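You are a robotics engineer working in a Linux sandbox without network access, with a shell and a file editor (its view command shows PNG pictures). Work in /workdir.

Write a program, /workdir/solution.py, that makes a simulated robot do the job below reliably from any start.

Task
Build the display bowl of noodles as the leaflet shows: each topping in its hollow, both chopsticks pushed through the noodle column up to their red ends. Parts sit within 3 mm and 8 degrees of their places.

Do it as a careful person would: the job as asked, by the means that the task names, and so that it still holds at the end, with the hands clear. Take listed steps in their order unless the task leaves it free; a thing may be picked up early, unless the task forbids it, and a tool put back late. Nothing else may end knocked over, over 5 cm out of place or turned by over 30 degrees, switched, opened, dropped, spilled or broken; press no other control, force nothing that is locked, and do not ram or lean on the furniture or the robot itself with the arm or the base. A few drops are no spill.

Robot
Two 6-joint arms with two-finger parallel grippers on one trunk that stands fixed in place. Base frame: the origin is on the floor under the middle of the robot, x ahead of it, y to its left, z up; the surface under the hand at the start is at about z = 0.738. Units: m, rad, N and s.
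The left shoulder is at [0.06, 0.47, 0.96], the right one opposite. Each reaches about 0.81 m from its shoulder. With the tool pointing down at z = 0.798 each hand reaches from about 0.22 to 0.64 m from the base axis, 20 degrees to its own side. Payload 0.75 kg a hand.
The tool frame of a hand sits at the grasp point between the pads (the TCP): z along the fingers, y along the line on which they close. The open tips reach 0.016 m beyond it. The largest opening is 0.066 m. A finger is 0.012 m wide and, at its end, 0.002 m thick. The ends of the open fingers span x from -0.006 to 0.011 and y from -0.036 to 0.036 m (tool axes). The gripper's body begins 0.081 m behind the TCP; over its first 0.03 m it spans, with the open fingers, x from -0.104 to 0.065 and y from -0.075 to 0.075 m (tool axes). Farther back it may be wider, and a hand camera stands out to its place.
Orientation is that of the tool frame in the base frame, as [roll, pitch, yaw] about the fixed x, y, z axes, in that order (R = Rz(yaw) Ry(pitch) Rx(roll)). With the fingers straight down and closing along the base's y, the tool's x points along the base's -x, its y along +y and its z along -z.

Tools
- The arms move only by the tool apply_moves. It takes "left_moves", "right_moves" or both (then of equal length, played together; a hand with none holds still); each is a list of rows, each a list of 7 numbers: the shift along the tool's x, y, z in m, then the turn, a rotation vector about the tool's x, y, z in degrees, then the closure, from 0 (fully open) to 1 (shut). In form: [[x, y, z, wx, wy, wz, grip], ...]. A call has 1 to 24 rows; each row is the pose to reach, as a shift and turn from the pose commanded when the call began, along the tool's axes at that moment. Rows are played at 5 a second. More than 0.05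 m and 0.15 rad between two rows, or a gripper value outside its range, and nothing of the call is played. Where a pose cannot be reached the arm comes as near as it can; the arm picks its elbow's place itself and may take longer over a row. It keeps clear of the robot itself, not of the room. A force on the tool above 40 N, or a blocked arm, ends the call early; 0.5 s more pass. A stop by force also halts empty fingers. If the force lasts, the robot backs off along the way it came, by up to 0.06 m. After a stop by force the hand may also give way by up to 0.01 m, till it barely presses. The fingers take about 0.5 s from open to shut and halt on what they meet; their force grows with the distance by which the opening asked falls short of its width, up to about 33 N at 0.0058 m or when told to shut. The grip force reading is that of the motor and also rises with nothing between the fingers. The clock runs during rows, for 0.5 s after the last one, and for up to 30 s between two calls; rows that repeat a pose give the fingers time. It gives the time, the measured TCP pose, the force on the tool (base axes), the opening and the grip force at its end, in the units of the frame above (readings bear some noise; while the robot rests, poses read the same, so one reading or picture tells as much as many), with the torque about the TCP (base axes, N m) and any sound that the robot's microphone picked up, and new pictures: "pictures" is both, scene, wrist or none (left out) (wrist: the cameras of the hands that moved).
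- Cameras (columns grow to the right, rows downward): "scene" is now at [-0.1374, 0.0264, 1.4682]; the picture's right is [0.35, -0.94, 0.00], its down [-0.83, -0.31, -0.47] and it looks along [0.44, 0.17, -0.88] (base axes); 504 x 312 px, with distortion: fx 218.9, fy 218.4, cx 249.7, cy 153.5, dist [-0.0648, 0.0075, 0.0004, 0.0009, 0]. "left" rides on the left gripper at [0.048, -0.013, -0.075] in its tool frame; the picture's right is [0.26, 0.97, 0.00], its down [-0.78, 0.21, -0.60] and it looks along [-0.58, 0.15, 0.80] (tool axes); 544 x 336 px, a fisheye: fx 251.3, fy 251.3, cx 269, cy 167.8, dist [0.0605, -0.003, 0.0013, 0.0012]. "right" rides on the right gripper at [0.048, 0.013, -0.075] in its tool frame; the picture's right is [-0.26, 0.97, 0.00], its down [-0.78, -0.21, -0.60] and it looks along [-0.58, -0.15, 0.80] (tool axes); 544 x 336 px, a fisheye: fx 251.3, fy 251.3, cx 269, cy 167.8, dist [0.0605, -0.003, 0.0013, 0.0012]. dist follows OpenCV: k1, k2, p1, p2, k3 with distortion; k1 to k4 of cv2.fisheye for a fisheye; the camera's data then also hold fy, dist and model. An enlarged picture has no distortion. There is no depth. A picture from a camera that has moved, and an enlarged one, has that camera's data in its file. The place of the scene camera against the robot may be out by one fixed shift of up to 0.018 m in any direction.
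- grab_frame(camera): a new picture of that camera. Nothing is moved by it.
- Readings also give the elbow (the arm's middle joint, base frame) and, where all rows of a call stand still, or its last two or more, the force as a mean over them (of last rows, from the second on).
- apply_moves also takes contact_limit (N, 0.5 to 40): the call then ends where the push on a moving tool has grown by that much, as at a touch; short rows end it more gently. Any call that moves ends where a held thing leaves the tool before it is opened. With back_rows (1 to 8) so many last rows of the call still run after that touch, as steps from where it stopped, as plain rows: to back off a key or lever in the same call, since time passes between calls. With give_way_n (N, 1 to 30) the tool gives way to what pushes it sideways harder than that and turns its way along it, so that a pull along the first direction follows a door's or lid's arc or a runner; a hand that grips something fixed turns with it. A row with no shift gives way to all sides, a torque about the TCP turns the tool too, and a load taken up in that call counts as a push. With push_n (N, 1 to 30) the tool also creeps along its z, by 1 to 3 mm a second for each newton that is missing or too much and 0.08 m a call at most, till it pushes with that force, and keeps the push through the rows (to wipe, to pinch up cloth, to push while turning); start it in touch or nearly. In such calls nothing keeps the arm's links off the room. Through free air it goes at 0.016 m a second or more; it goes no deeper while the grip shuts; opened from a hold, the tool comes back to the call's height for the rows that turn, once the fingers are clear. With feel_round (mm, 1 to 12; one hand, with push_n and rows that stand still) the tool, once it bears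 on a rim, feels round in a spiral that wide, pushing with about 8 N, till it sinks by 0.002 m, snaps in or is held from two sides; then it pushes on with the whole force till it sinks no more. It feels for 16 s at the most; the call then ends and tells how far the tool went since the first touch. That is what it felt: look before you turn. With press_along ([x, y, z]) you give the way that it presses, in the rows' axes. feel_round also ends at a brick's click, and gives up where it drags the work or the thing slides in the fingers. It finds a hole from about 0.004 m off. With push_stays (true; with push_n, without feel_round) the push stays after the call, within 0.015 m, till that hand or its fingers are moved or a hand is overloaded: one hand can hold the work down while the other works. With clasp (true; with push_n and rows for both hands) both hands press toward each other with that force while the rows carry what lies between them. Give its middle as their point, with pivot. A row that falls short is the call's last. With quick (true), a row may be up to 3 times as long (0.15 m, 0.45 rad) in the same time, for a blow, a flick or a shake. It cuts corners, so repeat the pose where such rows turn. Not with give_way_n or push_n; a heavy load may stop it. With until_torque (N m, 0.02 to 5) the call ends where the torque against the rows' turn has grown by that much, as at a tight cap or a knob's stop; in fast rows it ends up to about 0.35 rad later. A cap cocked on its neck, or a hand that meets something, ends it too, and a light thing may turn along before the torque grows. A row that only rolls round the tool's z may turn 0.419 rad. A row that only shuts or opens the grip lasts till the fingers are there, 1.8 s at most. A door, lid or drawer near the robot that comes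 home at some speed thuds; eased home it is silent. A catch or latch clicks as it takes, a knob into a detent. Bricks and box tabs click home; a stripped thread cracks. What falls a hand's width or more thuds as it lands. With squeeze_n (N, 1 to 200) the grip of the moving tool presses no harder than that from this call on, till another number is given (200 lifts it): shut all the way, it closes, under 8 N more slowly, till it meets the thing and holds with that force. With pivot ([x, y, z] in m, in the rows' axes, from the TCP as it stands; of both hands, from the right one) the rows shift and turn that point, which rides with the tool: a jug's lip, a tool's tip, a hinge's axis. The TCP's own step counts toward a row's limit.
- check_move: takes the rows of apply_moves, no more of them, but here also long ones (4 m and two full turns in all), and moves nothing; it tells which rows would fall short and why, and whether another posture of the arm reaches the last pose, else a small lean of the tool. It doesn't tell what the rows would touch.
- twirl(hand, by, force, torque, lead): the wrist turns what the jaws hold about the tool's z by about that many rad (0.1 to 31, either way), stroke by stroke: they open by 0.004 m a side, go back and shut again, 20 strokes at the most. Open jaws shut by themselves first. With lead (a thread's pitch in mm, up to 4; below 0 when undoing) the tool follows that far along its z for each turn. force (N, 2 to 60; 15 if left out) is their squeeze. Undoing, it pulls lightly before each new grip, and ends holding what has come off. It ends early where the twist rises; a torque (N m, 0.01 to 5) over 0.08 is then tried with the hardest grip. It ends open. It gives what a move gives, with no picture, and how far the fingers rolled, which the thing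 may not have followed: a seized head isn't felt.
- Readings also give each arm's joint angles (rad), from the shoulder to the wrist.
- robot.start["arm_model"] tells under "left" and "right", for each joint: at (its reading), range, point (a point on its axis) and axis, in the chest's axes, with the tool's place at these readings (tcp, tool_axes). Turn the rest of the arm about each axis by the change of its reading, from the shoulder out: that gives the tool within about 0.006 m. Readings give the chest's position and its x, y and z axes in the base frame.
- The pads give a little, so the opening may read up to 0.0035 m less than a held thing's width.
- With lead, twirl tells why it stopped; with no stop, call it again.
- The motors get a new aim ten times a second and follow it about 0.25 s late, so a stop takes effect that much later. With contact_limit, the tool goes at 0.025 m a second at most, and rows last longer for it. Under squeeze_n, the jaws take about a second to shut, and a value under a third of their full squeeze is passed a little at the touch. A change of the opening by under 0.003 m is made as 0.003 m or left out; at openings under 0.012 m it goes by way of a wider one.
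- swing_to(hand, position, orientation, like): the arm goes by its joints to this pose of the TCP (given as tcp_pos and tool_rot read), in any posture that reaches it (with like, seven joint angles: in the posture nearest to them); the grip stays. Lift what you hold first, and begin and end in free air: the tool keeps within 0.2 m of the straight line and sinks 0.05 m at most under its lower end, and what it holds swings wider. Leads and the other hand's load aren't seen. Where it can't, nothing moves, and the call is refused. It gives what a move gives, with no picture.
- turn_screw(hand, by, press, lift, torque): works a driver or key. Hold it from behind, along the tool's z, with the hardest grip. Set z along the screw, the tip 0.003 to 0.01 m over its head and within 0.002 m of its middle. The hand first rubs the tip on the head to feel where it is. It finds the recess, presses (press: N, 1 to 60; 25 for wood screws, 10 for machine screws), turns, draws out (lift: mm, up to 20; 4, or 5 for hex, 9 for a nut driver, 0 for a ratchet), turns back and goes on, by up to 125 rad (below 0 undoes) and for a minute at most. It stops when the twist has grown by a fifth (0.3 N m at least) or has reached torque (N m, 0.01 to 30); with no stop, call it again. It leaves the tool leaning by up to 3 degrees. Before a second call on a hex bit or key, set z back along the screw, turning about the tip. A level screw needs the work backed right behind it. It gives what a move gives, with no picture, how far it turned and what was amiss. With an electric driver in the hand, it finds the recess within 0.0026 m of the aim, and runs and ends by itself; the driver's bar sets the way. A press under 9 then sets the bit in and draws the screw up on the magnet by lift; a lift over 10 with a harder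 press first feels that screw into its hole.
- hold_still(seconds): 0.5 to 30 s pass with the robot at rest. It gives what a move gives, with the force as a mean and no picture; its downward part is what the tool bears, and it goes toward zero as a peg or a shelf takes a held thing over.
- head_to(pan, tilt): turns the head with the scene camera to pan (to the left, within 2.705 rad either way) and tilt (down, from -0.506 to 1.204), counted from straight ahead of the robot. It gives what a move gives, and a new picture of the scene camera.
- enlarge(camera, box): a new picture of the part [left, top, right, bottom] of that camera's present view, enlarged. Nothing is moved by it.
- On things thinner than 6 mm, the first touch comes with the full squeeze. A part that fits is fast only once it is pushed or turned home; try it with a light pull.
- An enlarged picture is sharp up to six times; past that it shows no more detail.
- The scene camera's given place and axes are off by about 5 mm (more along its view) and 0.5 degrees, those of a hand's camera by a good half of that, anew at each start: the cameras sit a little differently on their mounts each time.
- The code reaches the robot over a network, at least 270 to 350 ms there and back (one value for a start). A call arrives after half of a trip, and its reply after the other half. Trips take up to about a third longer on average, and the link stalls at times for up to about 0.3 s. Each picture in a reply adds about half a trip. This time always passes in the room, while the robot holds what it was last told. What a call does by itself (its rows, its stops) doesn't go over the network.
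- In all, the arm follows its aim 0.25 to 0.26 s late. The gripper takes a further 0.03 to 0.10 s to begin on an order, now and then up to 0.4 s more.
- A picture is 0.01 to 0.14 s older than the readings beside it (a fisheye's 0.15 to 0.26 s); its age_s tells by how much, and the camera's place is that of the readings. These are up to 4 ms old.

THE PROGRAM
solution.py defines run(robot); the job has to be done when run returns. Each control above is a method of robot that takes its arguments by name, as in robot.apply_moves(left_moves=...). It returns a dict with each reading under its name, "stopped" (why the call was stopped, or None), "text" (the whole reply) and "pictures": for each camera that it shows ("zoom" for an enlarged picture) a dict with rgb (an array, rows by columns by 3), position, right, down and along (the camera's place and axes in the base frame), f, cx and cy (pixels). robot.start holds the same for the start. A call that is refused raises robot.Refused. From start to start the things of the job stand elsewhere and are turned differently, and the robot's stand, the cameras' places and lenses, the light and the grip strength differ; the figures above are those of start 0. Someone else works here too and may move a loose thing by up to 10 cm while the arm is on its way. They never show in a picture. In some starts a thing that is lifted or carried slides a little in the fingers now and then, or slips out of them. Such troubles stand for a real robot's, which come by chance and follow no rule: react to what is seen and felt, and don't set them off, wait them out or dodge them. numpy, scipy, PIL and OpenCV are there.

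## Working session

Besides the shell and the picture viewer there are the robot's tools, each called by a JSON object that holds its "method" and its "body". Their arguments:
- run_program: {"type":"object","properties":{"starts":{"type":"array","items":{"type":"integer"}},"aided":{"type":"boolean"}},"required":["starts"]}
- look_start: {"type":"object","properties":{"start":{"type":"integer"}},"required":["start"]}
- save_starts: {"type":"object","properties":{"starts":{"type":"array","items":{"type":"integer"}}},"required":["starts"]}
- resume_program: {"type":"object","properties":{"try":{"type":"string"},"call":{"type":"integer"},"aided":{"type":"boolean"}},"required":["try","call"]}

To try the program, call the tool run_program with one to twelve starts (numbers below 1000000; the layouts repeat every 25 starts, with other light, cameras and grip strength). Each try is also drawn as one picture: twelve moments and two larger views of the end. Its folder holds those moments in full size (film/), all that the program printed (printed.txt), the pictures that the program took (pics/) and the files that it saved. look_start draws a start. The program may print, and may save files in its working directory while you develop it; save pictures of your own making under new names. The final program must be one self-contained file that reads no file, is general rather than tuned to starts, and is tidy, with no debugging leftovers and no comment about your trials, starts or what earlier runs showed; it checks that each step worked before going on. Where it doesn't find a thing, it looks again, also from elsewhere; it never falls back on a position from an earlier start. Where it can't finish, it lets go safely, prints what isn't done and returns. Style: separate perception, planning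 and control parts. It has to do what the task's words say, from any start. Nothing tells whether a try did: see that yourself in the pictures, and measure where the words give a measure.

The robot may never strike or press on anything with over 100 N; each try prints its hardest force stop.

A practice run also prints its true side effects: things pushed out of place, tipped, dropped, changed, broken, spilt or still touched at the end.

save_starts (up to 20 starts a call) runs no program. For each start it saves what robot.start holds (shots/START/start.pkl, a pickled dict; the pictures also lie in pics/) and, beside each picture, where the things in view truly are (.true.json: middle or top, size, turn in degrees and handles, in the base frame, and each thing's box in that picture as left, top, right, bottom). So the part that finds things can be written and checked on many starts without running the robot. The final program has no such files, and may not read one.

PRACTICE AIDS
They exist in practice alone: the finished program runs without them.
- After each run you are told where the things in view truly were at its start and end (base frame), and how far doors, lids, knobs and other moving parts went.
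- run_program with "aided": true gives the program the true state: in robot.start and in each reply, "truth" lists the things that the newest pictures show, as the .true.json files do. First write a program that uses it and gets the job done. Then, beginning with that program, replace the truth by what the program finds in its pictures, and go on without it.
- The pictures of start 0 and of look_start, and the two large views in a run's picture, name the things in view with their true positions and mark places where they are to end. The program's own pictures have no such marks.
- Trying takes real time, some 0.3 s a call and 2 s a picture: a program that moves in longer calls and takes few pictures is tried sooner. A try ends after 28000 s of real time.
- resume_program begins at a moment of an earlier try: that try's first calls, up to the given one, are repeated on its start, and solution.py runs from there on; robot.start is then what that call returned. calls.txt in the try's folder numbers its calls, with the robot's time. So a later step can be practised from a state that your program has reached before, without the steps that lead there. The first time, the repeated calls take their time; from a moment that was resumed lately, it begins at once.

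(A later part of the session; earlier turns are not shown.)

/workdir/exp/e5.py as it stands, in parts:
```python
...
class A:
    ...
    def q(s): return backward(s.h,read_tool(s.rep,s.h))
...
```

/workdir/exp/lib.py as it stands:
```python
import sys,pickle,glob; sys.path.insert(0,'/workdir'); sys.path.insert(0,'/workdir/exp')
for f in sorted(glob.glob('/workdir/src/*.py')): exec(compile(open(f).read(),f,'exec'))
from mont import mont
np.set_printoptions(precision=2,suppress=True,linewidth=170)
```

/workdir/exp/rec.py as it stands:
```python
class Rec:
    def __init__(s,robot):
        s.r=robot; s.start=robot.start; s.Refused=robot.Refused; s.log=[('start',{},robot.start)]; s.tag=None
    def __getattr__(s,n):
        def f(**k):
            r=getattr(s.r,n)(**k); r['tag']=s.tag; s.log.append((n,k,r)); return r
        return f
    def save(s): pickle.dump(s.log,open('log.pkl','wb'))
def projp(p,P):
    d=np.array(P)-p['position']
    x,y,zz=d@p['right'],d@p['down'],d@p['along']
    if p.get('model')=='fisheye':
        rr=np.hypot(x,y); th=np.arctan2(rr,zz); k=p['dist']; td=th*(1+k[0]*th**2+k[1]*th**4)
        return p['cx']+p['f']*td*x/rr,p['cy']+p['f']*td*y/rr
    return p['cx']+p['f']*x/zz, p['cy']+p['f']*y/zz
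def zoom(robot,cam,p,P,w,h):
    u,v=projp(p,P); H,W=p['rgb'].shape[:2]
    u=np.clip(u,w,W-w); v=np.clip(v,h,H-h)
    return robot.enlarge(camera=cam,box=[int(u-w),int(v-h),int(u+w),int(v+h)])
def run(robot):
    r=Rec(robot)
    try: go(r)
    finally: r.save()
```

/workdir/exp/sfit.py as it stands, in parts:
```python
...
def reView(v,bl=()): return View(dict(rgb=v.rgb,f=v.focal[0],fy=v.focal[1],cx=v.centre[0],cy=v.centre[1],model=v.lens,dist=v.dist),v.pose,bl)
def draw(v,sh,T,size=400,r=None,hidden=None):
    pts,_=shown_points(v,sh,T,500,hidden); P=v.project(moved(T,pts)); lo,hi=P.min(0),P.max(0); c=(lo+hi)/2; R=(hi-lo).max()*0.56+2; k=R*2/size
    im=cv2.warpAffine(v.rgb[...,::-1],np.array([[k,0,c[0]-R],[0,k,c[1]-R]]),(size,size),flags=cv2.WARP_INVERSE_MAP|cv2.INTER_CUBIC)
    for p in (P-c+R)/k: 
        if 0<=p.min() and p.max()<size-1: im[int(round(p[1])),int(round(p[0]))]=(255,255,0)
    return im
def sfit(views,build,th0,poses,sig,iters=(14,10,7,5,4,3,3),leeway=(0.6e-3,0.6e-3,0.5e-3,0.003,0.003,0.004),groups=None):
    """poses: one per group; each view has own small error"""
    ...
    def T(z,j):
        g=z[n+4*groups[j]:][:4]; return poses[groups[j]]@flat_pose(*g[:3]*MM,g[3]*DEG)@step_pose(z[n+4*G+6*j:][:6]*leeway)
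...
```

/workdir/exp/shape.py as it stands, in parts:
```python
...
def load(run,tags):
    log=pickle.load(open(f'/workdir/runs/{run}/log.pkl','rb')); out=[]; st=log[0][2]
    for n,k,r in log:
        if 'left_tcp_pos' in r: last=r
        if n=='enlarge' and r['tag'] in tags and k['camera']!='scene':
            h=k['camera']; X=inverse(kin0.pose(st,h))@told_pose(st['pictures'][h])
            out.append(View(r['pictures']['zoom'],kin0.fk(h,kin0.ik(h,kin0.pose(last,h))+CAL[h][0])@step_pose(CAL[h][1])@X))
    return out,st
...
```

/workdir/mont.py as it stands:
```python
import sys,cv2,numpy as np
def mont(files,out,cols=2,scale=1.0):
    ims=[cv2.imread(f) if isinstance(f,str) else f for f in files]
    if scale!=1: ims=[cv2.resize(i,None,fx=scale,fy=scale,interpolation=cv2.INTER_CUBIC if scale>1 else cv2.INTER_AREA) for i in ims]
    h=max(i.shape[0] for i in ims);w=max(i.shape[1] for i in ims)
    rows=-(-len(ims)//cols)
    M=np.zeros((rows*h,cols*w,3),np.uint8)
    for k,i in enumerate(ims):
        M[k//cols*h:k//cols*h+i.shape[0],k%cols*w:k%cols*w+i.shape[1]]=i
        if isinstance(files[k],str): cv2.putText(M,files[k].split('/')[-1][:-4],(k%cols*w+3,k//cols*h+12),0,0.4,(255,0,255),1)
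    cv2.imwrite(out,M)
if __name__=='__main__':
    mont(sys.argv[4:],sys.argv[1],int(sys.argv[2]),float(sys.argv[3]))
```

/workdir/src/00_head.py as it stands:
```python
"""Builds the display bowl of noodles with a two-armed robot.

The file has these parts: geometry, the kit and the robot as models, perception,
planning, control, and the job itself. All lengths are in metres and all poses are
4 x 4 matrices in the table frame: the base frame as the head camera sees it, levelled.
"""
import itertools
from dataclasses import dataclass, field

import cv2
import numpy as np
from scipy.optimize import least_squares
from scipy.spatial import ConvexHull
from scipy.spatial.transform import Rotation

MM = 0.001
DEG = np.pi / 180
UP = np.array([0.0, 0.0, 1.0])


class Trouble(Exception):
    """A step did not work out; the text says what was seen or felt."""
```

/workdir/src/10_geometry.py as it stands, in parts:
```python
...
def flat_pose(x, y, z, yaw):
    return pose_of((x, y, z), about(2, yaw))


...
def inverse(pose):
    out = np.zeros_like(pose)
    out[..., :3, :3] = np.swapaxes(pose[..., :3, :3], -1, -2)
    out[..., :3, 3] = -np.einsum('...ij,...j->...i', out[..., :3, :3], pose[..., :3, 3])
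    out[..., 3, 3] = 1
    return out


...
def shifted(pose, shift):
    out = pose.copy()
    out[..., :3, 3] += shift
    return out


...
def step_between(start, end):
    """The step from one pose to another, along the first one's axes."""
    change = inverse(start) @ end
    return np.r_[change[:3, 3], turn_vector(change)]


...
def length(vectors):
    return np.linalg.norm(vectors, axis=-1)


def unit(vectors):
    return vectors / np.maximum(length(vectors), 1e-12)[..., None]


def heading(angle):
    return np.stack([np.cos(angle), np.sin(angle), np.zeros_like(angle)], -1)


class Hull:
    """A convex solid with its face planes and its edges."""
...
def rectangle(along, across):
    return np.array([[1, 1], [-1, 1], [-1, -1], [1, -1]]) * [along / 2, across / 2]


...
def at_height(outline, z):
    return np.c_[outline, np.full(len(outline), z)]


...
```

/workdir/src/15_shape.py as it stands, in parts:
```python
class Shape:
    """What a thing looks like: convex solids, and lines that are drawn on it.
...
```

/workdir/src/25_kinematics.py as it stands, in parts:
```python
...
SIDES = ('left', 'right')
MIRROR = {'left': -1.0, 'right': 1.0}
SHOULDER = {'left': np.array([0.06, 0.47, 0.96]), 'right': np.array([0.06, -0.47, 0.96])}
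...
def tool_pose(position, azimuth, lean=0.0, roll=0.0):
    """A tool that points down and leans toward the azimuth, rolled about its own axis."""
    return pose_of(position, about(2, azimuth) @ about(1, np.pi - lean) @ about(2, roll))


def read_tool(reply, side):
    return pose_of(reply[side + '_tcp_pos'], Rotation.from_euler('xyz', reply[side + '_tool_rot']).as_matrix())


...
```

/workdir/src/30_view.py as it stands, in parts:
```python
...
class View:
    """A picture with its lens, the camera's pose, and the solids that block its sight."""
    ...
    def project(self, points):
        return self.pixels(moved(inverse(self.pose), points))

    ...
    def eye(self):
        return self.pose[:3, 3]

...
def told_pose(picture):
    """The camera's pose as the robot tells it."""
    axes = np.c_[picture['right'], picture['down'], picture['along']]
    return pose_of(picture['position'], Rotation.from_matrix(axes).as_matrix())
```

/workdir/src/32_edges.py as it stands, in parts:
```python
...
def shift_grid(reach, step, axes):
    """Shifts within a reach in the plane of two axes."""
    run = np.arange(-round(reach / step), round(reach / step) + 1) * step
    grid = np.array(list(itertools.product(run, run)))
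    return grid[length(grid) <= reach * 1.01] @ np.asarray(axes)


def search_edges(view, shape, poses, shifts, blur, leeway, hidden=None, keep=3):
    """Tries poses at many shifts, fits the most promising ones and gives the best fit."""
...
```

View /workdir/pics/a.png

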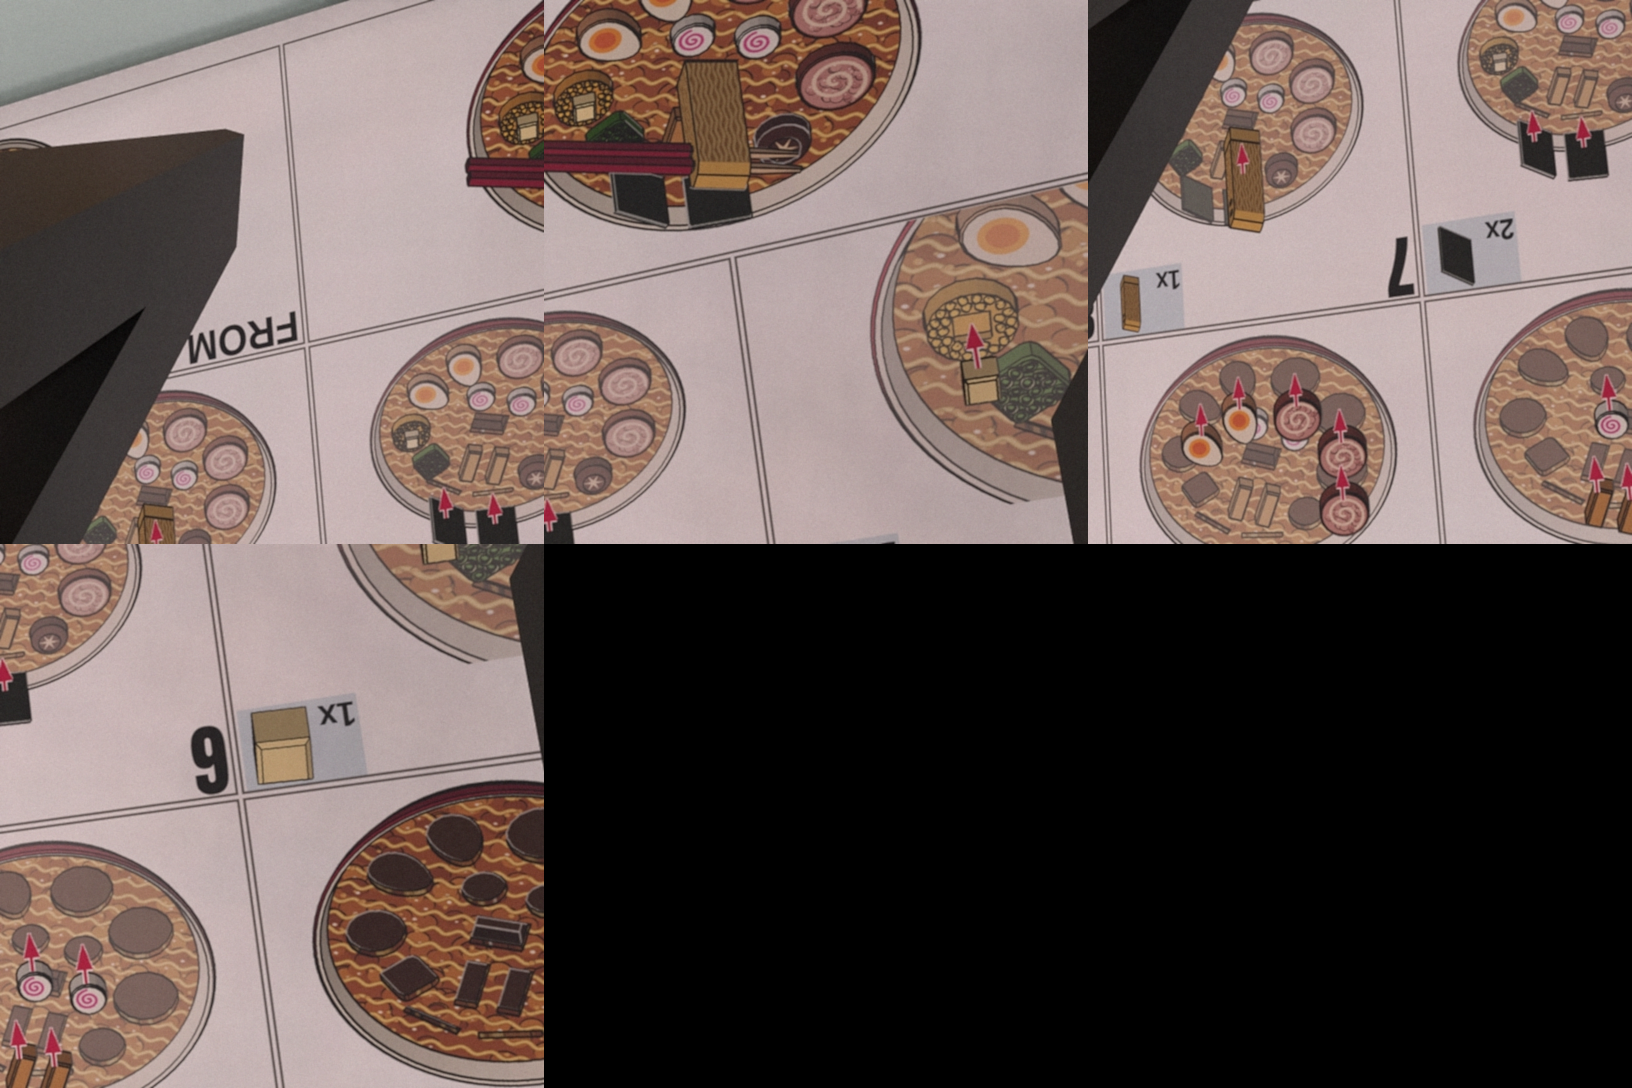

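```bash
cd /workdir && python3 - <<'E'
import cv2,numpy as np
im=cv2.imread('pics/a.png')
a=cv2.resize(im[260:440,900:1080],None,fx=4,fy=4,interpolation=cv2.INTER_CUBIC); b=cv2.resize(im[20:200,545:785],None,fx=4,fy=4,interpolation=cv2.INTER_CUBIC)
cv2.imwrite('pics/b.png',np.hstack([a,b]))
E
```

```text
(no output)
```

View /workdir/pics/b.png

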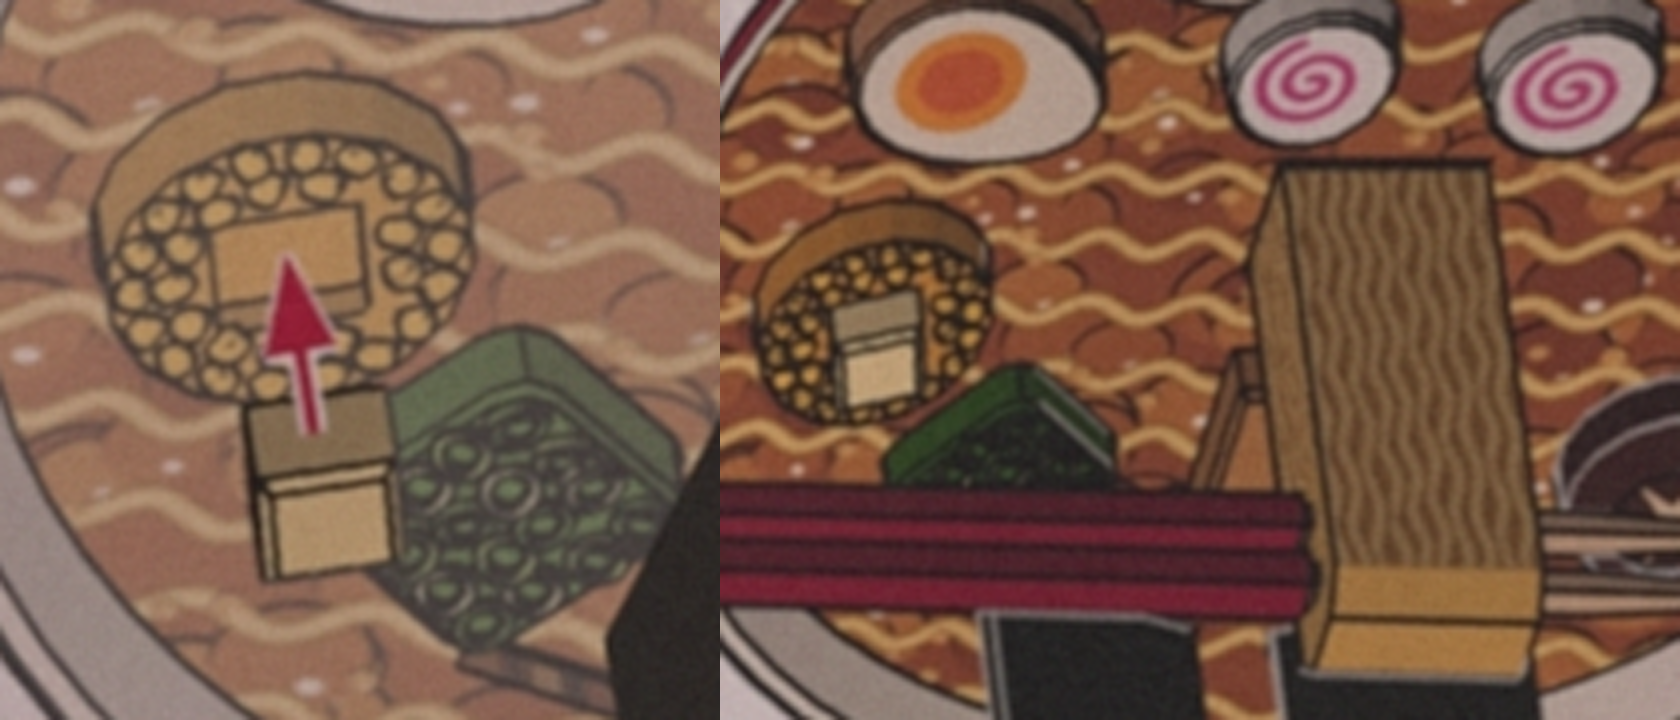

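```bash
cd /workdir
cat > /tmp/v.py <<'E'
exec(open('/workdir/exp/sfit.py').read())
V,st=S.load('007_start7',('chop','col'))
mont([v.rgb[...,::-1] for v in V],'pics/a.png',3,0.9)
E
python3 /tmp/v.py
```

```text
(no output)
```

View /workdir/pics/a.png

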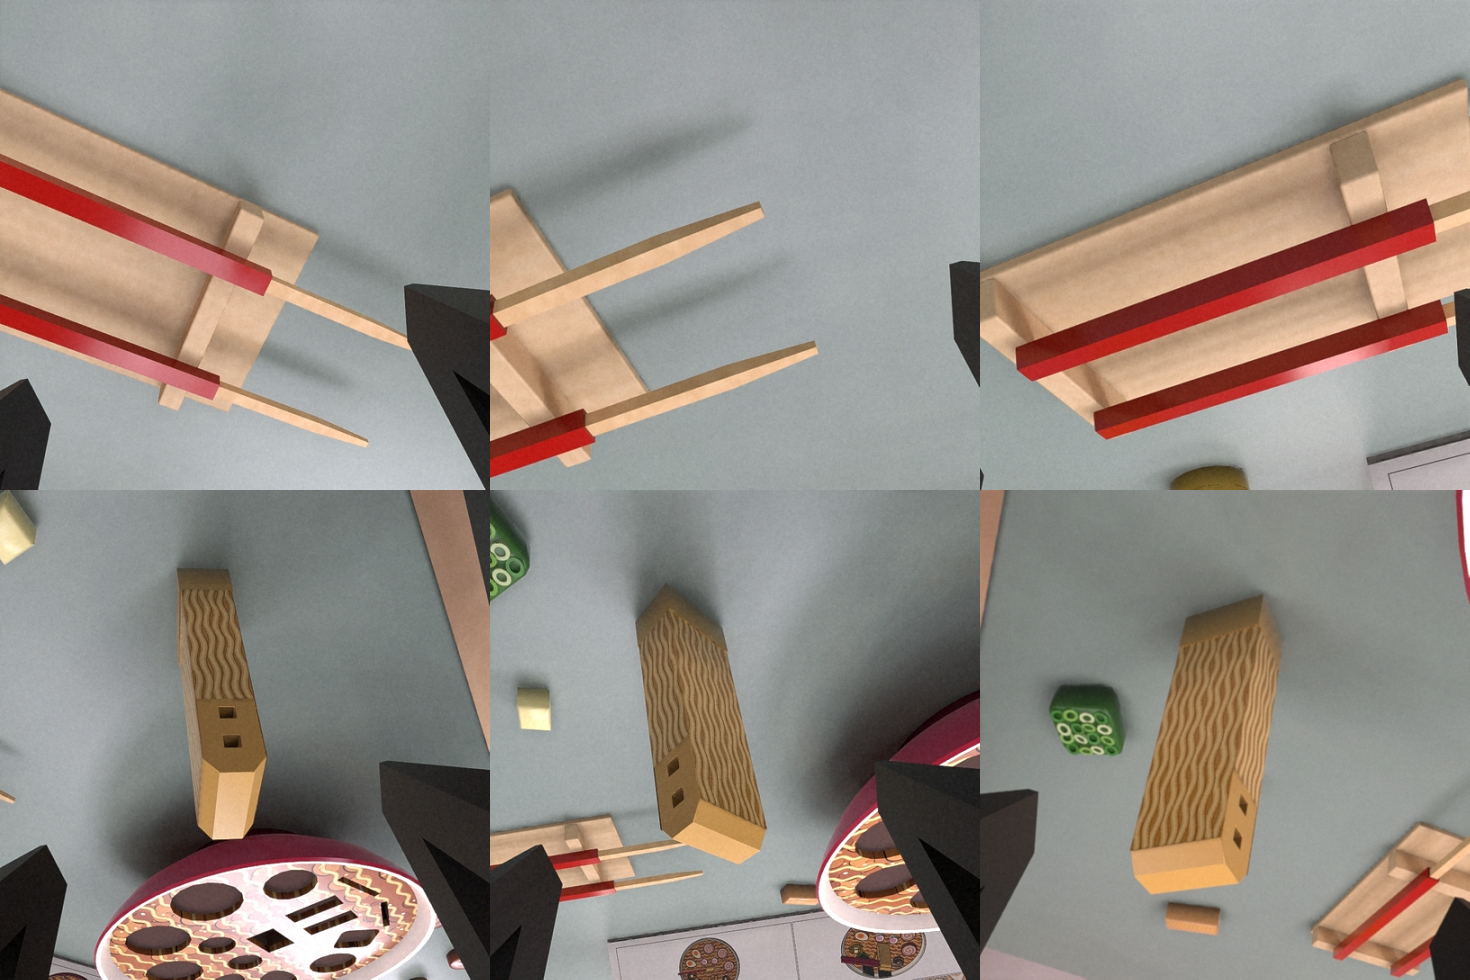

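```bash
cd /workdir && cat > exp/s5.py <<'E'
exec(open('/workdir/exp/sfit.py').read())
V,st=S.load('007_start7',('chop','col')); V=[reView(v) for v in V]
def sq(x,s): return np.c_[np.full(4,x),rectangle(s,s)]
def chop(red,L,w,st,tip,Lw): return Shape([Hull(np.vstack([sq(0,red),sq(L,red)])*MM),Hull(np.vstack([sq(0,w),sq(-st,w),sq(-Lw,tip)])*MM)],flat=True)
def col(a,b,h,h1,ins,z1,z2,s,sz,d0,d1):
    sol=Hull(np.vstack([at_height(rectangle(a,b),0),at_height(rectangle(a,b),h1),at_height(rectangle(a,b-2*ins),h)])*MM); mk=[]
    for sg in (1,-1):
        for z in (z1,z2):
            r=rectangle(s,sz)+[0,z]; r=np.vstack([r,r[:1]]); mk.append((np.c_[np.full(5,sg*a/2),r],np.array([sg,0,0.])))
    return Shape([sol],mk,flat=True)
off=np.array([0.007,0.009,0.002]); ims=[]
th=dict(red=8,L=120,w=5.5,st=50,tip=3,Lw=80); sh=chop(**th); T0=flat_pose(0.461,-0.245,0.759,-82*DEG)@flat_pose(-0.02,0,0,0); vs=V[:3]
f=search_edges(V[1],sh,[T0],shift_grid(0.016,0.0006,np.eye(3)[:2]),0.5*MM,[5*MM,5*MM,3*MM,.006,.006,.03]); print(f.support,step_between(T0,f.pose)*1e3)
P=[search_edges(v,sh,[f.pose],shift_grid(0.004,0.0005,np.eye(3)[:2]),0.5*MM,[5*MM,5*MM,1*MM,.006,.006,.03]).pose for v in vs]
sh,Ts=sfit(vs,chop,th,[f.pose],dict(st=10),leeway=(1.5e-3,1.5e-3,1e-3,0.006,0.006,0.006)); ims+=[draw(v,sh,T,520) for v,T in zip(vs,Ts)]
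th=dict(a=36,b=24,h=131,h1=123,ins=6,z1=98,z2=111,s=7,sz=7,d0=0,d1=0); sh=col(**th); T0=flat_pose(0.289,-0.158,0.738,-129*DEG); vs=V[3:]
P=[search_edges(v,sh,[T0],shift_grid(0.016,0.0006,np.eye(3)[:2])+[0,0,0.002*(k<2)],0.6*MM,[5*MM,5*MM,3*MM,.01,.01,.03]).pose for k,v in enumerate(vs)]; print([step_between(T0,p)*1e3 for p in P])
sh,Ts=sfit(vs,col,th,P,dict(z1=5,z2=5,h1=4,ins=3,a=0.02,b=0.02,h=0.4),groups=[0,1,2],iters=(16,14,10,7,5,4,3,3),leeway=(1e-3,1e-3,1e-3,0.008,0.008,0.006)); ims+=[draw(v,sh,T,520) for v,T in zip(vs,Ts)]
mont(ims,'pics/a.png',3,1)
E
python3 exp/s5.py
```

```text
0.8120232224464417 [-8.71  7.71 -1.96  0.42 -0.47  9.34]
red=4.78(0.01)  L=120.74(0.66)  w=5.42(0.06)  st=50.31(1.80)  tip=2.92(0.15)  Lw=78.00(0.04) | pose [-0.8  -0.23 -0.41 -0.4 ] med 0.09516266594162166
[array([-9.37, -4.02, -1.29,  3.9 , -4.29,  6.72]), array([-8.29, -3.3 , -0.08,  1.85,  0.44, -6.69]), array([ 0.52,  0.7 , -1.56,  2.99,  2.65, -1.57])]
a=36.00(0.02)  b=23.99(0.02)  h=131.14(0.34)  h1=122.69(0.61)  ins=5.78(0.10)  z1=100.78(0.47)  z2=109.95(0.63)  s=6.56(0.47)  sz=6.26(0.54)  d0=0.00(1.00)  d1=-0.00(1.00) | pose [-0.8  -0.22 -1.53 -0.22 -0.31  0.35 -0.45  0.42  0.07  0.19 -0.21 -0.74] med 0.21707295812076507
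```

View /workdir/pics/a.png

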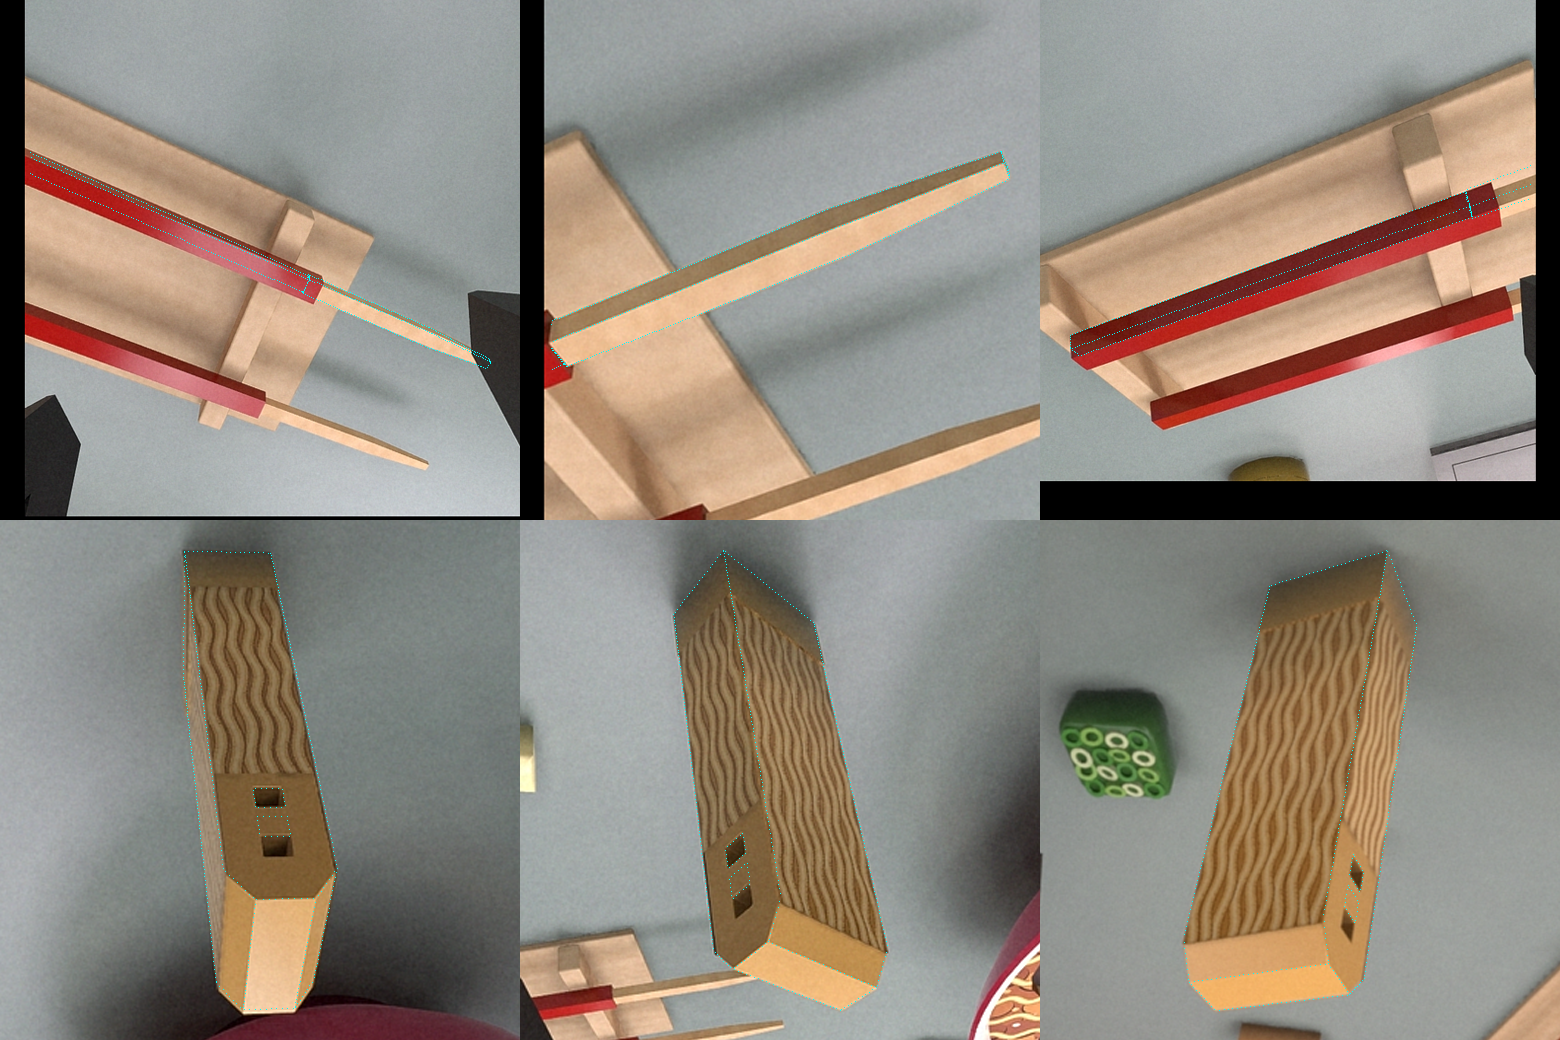

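```bash
cd /workdir && sed -i 's/z1=98,z2=111/z1=101,z2=116/; s/sfit(vs,chop,th,\[f.pose\],dict(st=10),/sfit(vs,chop,th,P,dict(st=10,red=0.02,L=2,Lw=2),groups=[0,1,2],/; s/w=5.5,st=50,tip=3,Lw=80/w=5.6,st=52,tip=3,Lw=82/; s/shift_grid(0.004,0.0005/shift_grid(0.007,0.0005/' exp/s5.py && python3 exp/s5.py
cat > exp/s6.py <<'E'
exec(open('/workdir/exp/sfit.py').read())
V,st=S.load('006_start7',('part',)); V=[reView(v) for v in V[6:8]]; ims=[]
def sea(w,t,h,c,cz): return Shape([Hull(np.vstack([at_height(rectangle(w,t),14),at_height(rectangle(w,t),h-cz),at_height(rectangle(w-2*c,t),h)])*MM)],flat=True)
th=dict(w=42,t=4,h=68,c=1.5,cz=3); sh=sea(**th); P=[]
for v in V:
    T0=min([flat_pose(x,y,0.741,-87*DEG) for x,y in ((0.485,0.296),(0.481,0.376))],key=lambda T:length(v.project(T[:3,3]+[0,0,0.04])-272))
    f=search_edges(v,sh,[T0],shift_grid(0.006,0.0005,np.eye(3)[:2]),0.5*MM,[5*MM,5*MM,2*MM,.02,.02,.03]); P.append(f.pose); print(f.support,step_between(T0,f.pose)*1e3)
sh,Ts=sfit(V,sea,th,P,dict(w=0.02,h=0.2,c=2,cz=3),groups=[0,1],leeway=(1e-3,1e-3,1e-3,0.02,0.02,0.006)); ims+=[draw(v,sh,T,500) for v,T in zip(V,Ts)]
ims.append(V[1].rgb[...,::-1]); mont(ims,'pics/b.png',3,1)
# finger tips
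log=pickle.load(open('/workdir/runs/009_start7/log.pkl','rb'))
for h in SIDES:
    X=inverse(read_tool(log[0][2],h))@told_pose(log[0][2]['pictures'][h]); R=[]
    for i,(n,k,r) in enumerate(log):
        if n=='enlarge' and r['tag']=='finger' and k['camera']==h:
            v=View(r['pictures']['zoom'],X); w=log[i-1][2][h+'_gripper_width']; m=cv2.morphologyEx((v.rgb.max(2)<85).astype(np.uint8),cv2.MORPH_OPEN,np.ones((2,2))); n_,lab=cv2.connectedComponents(m)
            for sg in (1,-1):
                p=v.project(np.array([2.5e-3,sg*w/2,0.016])); d=unit(p-v.project(np.array([2.5e-3,sg*(w/2+0.003),0.006]))); yy,xx=np.nonzero(np.isin(lab,np.unique(lab[-1][m[-1]>0]))|np.isin(lab,np.unique(lab[300:,[0,-1]][m[300:,[0,-1]]>0]))); q=np.c_[xx,yy]; q=q[length(q-p)<45]
                t=q[(q@d).argmax()]; R.append((v,sg*w/2,t,sg))
    f=lambda z:np.concatenate([v.project(np.array([z[0],z[1]+y+sg*z[3],z[2]]))-t for v,y,t,sg in R])
    s=least_squares(f,[0,0,0.016,0],x_scale=1e-3); print(h,s.x*1e3,s.fun.round(0),X[:3,3]*1e3)
E
python3 exp/s6.py
```

```text
0.8279990553855896 [-6.64  8.25 -2.73  0.63 -0.78  9.09]
red=8.01(0.02)  L=119.09(1.09)  w=5.45(0.07)  st=50.93(1.81)  tip=2.98(0.16)  Lw=78.46(0.76) | pose [-2.26 -0.82  1.64  0.01 -3.14  0.89 -1.31  0.03 -2.6  -5.51  3.33 -0.07] med 0.1100669796411108
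[array([-9.35, -4.01, -1.27,  3.89, -3.79,  7.  ]), array([-8.32, -3.27, -0.11,  1.73,  0.42, -5.3 ]), array([ 0.53,  0.71, -1.57,  2.88,  2.57, -3.58])]
a=36.00(0.02)  b=23.99(0.02)  h=131.15(0.34)  h1=122.68(0.63)  ins=5.78(0.10)  z1=100.77(0.46)  z2=116.06(0.46)  s=6.50(0.35)  sz=6.14(0.39)  d0=-0.00(1.00)  d1=0.00(1.00) | pose [-0.87 -0.23 -1.53 -0.25 -0.29  0.33 -0.44  0.38  0.1   0.22 -0.26 -0.61] med 0.21161003507724763
0.6194289922714233 [-0.17 -0.81  0.43  4.33 -0.79  1.82]
0.6341894268989563 [ 0.45 -0.81 -0.03 -0.29 -0.09  1.9 ]
w=42.00(0.02)  t=2.31(0.06)  h=68.20(0.19)  c=1.08(0.18)  cz=2.05(0.52) | pose [-0.02 -1.82  1.73  0.03 -3.68 -3.1   5.47 -0.01] med 0.15869487322746068
left [10.09 -2.6   6.02 -2.82] [ -1.   2. -10.   2.  -9.   1.  -2.   4. -15.  -0.   5.   6.  27. -20.   4.   5.] [ 48.51 -12.73 -75.54]
right [ 6.37  0.87 12.48 -2.73] [  2.   4. -20.  11.   0.   5.  22.  -3.  -1.   5.  24.  -3.   3.   4. -30. -24.] [ 47.05  11.1  -75.34]
```

View /workdir/pics/b.png

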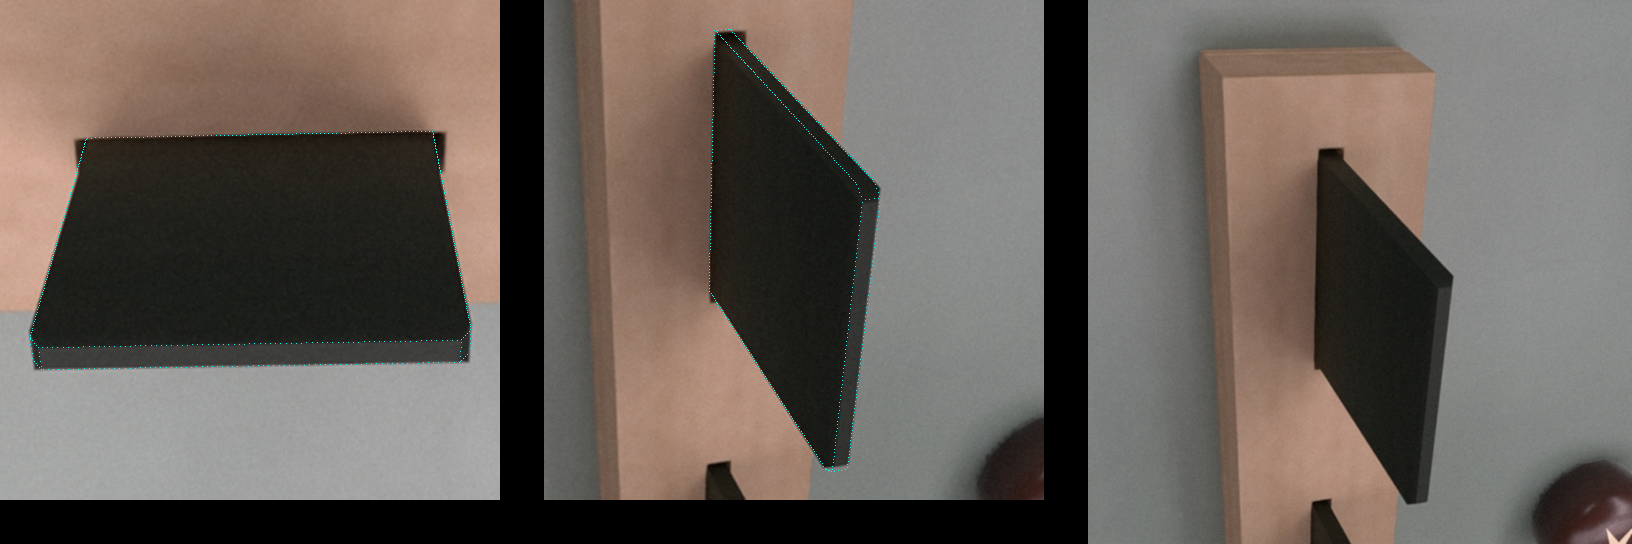

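```bash
cd /workdir && cat > /tmp/v.py <<'E'
exec(open('/workdir/exp/lib.py').read())
log=pickle.load(open(f'/workdir/runs/009_start7/log.pkl','rb'))
I=[r['pictures']['zoom']['rgb'] for n,k,r in log if n=='enlarge' and r['tag']=='finger']
g=lambda i:cv2.resize((255*(I[i][170:430,20:540,::-1]/255.)**0.55).astype(np.uint8),None,fx=1.55,fy=1.55,interpolation=cv2.INTER_CUBIC)
mont([g(0),g(2),g(4),g(6)],'pics/a.png',2,1)
E
python3 /tmp/v.py
```

```text
(no output)
```

View /workdir/pics/a.png

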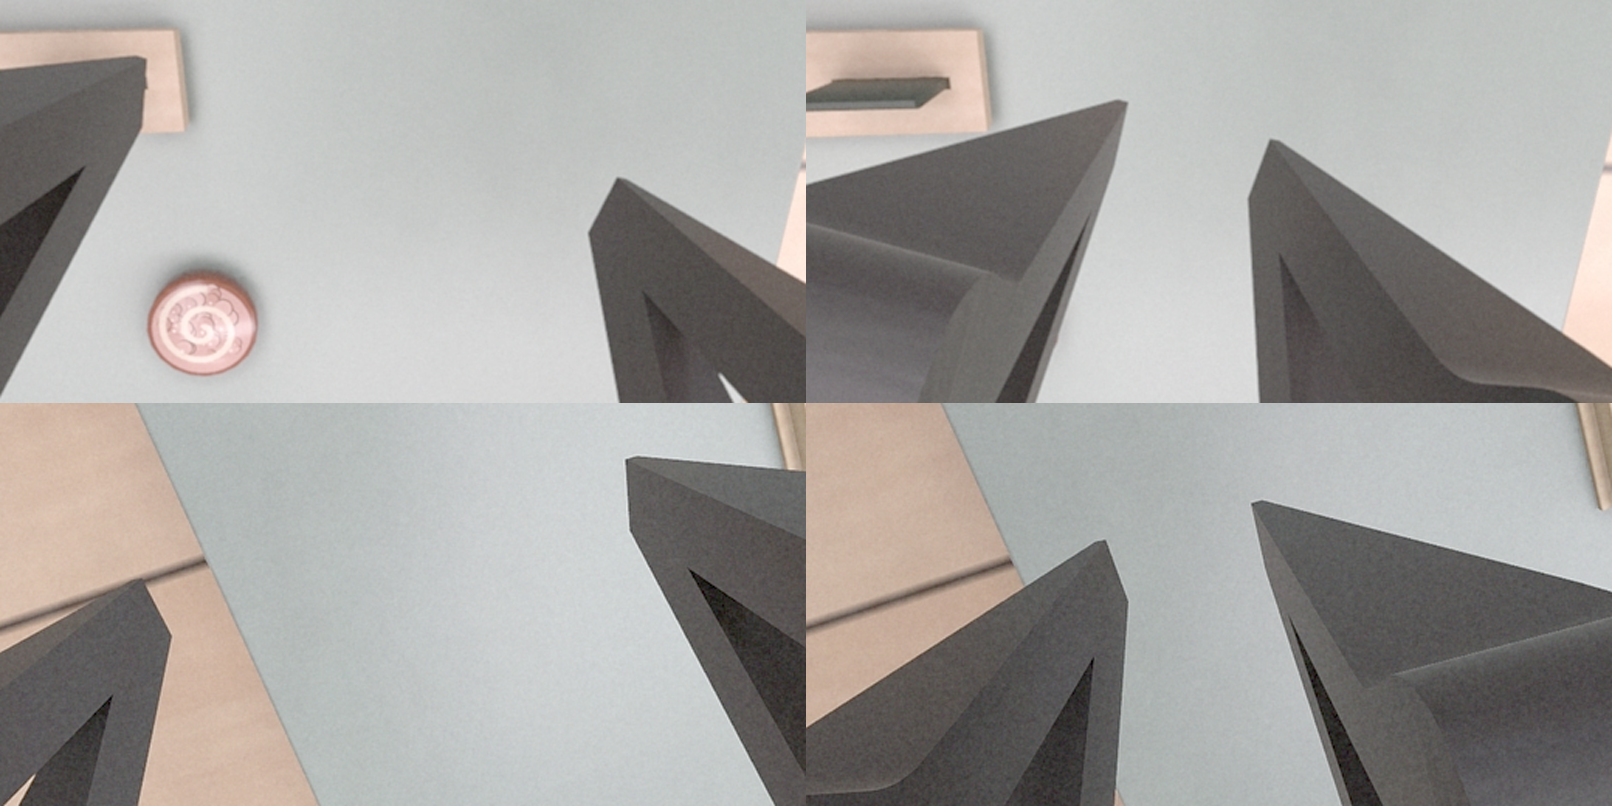

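```bash
cd /workdir && cat > exp/s7.py <<'E'
exec(open('/workdir/exp/sfit.py').read())
log=pickle.load(open('/workdir/runs/009_start7/log.pkl','rb')); Z=[]
for i,(n,k,r) in enumerate(log):
    if n=='enlarge' and r['tag']=='finger':
        h=k['camera']; X=inverse(read_tool(log[0][2],h))@told_pose(log[0][2]['pictures'][h]); Z.append((h,View(r['pictures']['zoom'],X),log[i-1][2][h+'_gripper_width']))
D={0:((0,0),[(146,60),(142,126),(0,393),(0,72),(0,133)],[(618,178),(588,233),(620,402),(805,283),(805,335)]),2:((806,0),[(1128,102),None,(1037,402),(806,185),(1020,282)],[(1271,140),(1248,200),(1260,402),(1560,332),(1440,358)]),
4:((0,403),[(142,579),(171,636),(138,804),(0,652),(0,690)],[(626,459),(630,531),(780,804),(805,471),(805,540)]),6:((806,403),[(1106,541),(1128,601),(1117,804),(806,726),(930,757)],[(1252,503),None,(1342,804),(1610,592),(1365,686)])}
def f(z):
    a,b1,b2,t0,t1,g,y0=z[:7]; out=[]
    for j,(o,L,R) in D.items():
        h,v,w=Z[j]; d=z[7:10] if h=='left' else z[10:13]
        for sg,P in ((-1,L),(1,R)):
            pr=lambda x,y,zz:v.project((np.array([x,sg*(y+y0+w*500),zz])+d)*MM); px=[None if p is None else (np.array(p)-o+0.5)/1.55-0.5+[20,170] for p in P]
            out+=list(pr(a,0,16)-px[0])
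            if px[1] is not None: out+=list(pr(-a,0,16)-px[1])
            for (A,B),p in zip(((pr(-a,0,16),pr(-b2,g,-14)),(pr(a,t0,16),pr(b1,t1,-14)),(pr(a,0,16),pr(b1,g,-14))),px[2:]):
                u=unit(B-A); out.append(u[0]*(p-A)[1]-u[1]*(p-A)[0])
    return np.r_[out,(t0-0.7)*10]
s=least_squares(f,[4,12,12,0.7,14,1,0,0,0,0,0,0,0],loss='soft_l1'); print(s.x,np.abs(s.fun).mean()); print(s.fun.round(0)); print([w for _,_,w in Z])
E
python3 exp/s7.py
```

```text
[ 5.02 10.61 16.32  0.73 15.38  3.3  -0.04  1.08 -0.4   0.69  1.71 -1.68 -1.68] 0.749611597447896
[ 0.  1. -0.  2.  1.  1. -1.  0. -1.  1.  0.  0.  0.  0.  0.  1. -2.  0. -0. -1. -1.  0. -1.  0.  1. -1. -1. -1.  1. -0. -0.  1. -0.  1.  0.  2. -0. -1. -2. -0.  0. -2.
  1.  0. -2.  2. -2. -0.  0.  2.  1. -2.  0.]
[0.0661, 0.04, 0.0199, 0.0, 0.0661, 0.04, 0.0199, 0.0]
```

```bash
cd /workdir
cat > exp/e6.py <<'E'
def go(robot):
    for h in SIDES:
        T=tool_pose([0.25,-0.55*MIRROR[h],1.05],0)
        robot.swing_to(hand=h,position=list(T[:3,3]),orientation=list(Rotation.from_matrix(T[:3,:3]).as_euler('xyz')))
    robot.tag='raw'; r=robot.head_to(pan=0,tilt=0.85); r=robot.hold_still(seconds=0.5); r=robot.grab_frame(camera='scene'); v=View(r['pictures']['scene']); tr=robot.start['truth']+r['truth']
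    b=[t for t in tr if 'bowl' in t['name']][0]; zt=b['foot_top_z'][0]
    robot.tag='tile'
    for xs,ys in (((0.17,0.46),0.66),((0.42,0.85),0.66)):
        P=v.project(np.array([[x,y,zt+z] for x in xs for y in (-ys,0,ys) for z in (0,0.02)])); lo,hi=P.min(0),P.max(0); print(lo,hi)
        n=int(np.ceil((hi[0]-lo[0]-8)/118))
        for u in np.linspace(lo[0],hi[0]-126,n):
            c=(lo[1]+hi[1])/2; robot.enlarge(camera='scene',box=[int(u),int(c-39),int(u)+126,int(c-39)+78])
    robot.tag='bowl'; c=v.project(np.array([*b['centre'][:2],zt+0.075]))
    for dv in (-46,-6): robot.enlarge(camera='scene',box=[int(c[0]-44),int(c[1]+dv),int(c[0]+44),int(c[1]+dv)+54])
    robot.tag='finger'
    for h in SIDES: robot.enlarge(camera=h,box=[170,50,370,250])
    if abs(b['yaw']-80)<1:
        T=tool_pose([0.25,0.55,1.05],0)
        for r_ in (0.15,0.17,0.19,0.21,0.24):
          for az in (0,-0.5,-1.0):
            out=[]
            for lean,roll in ((0,0),(0,1.57),(0,3.0),(-0.2,0),(-0.2,1.57),(-0.4,0),(0.2,0)):
                G=tool_pose([*(SHOULDER['left']+r_*heading(np.array(az)))[:2],zt+0.024],az,lean,roll); rows=[[*d[:3],*np.degrees(d[3:]),0] for d in (step_between(T,shifted(G,[0,0,0.1])),step_between(T,G))]
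                q=robot.check_move(left_moves=[list(map(float,x)) for x in rows]); out.append(q['text'][-150:].replace('\n',' ') if r_==0.17 and az==0 else 'short' in q['text'])
            print(r_,az,out)
        print({k:v for k,v in q.items() if k!='truth'})
E
cat > build_exp.sh <<'E'
#!/bin/sh
cat src/00_head.py src/10_geometry.py src/25_kinematics.py src/30_view.py > solution.py; echo "import pickle" >> solution.py; cat exp/rec.py exp/$1.py >> solution.py
E
chmod +x build_exp.sh; ./build_exp.sh e6; python3 -c "import solution"; python3 - <<'E'
import glob,json,cv2,numpy as np,sys
sys.path.insert(0,'/workdir')
from mont import mont
T=set()
for f in glob.glob('/workdir/shots/*/pics/*.true.json'):
    j=json.load(open(f))
    for t in (j if isinstance(j,list) else j.get('things',j)): T.add((t['name'],t.get('tilt')))
print(T)
ims=[]
for s in range(20):
    im=cv2.imread(f'/workdir/shots/{s}/pics/000_scene.png')[:200].copy(); cv2.putText(im,str(s),(5,190),0,1.2,(255,0,255),2); ims.append(im)
mont(ims,'/workdir/pics/a.png',5,0.55)
E
```

```text
{('plastic mushroom', 0), ('plastic butter cube', 0), ('plastic sweetcorn heap', 0), ('plastic spring onion heap', 0), ('plastic fish cake', 0), ('red display bowl', 0), ('plastic noodle column', 0), ('plastic pork slice', 0), ('plastic seaweed sheet', 0), ('red chopstick', 0), ('plastic egg half', 0), ('plastic bamboo shoot', 0)}
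```

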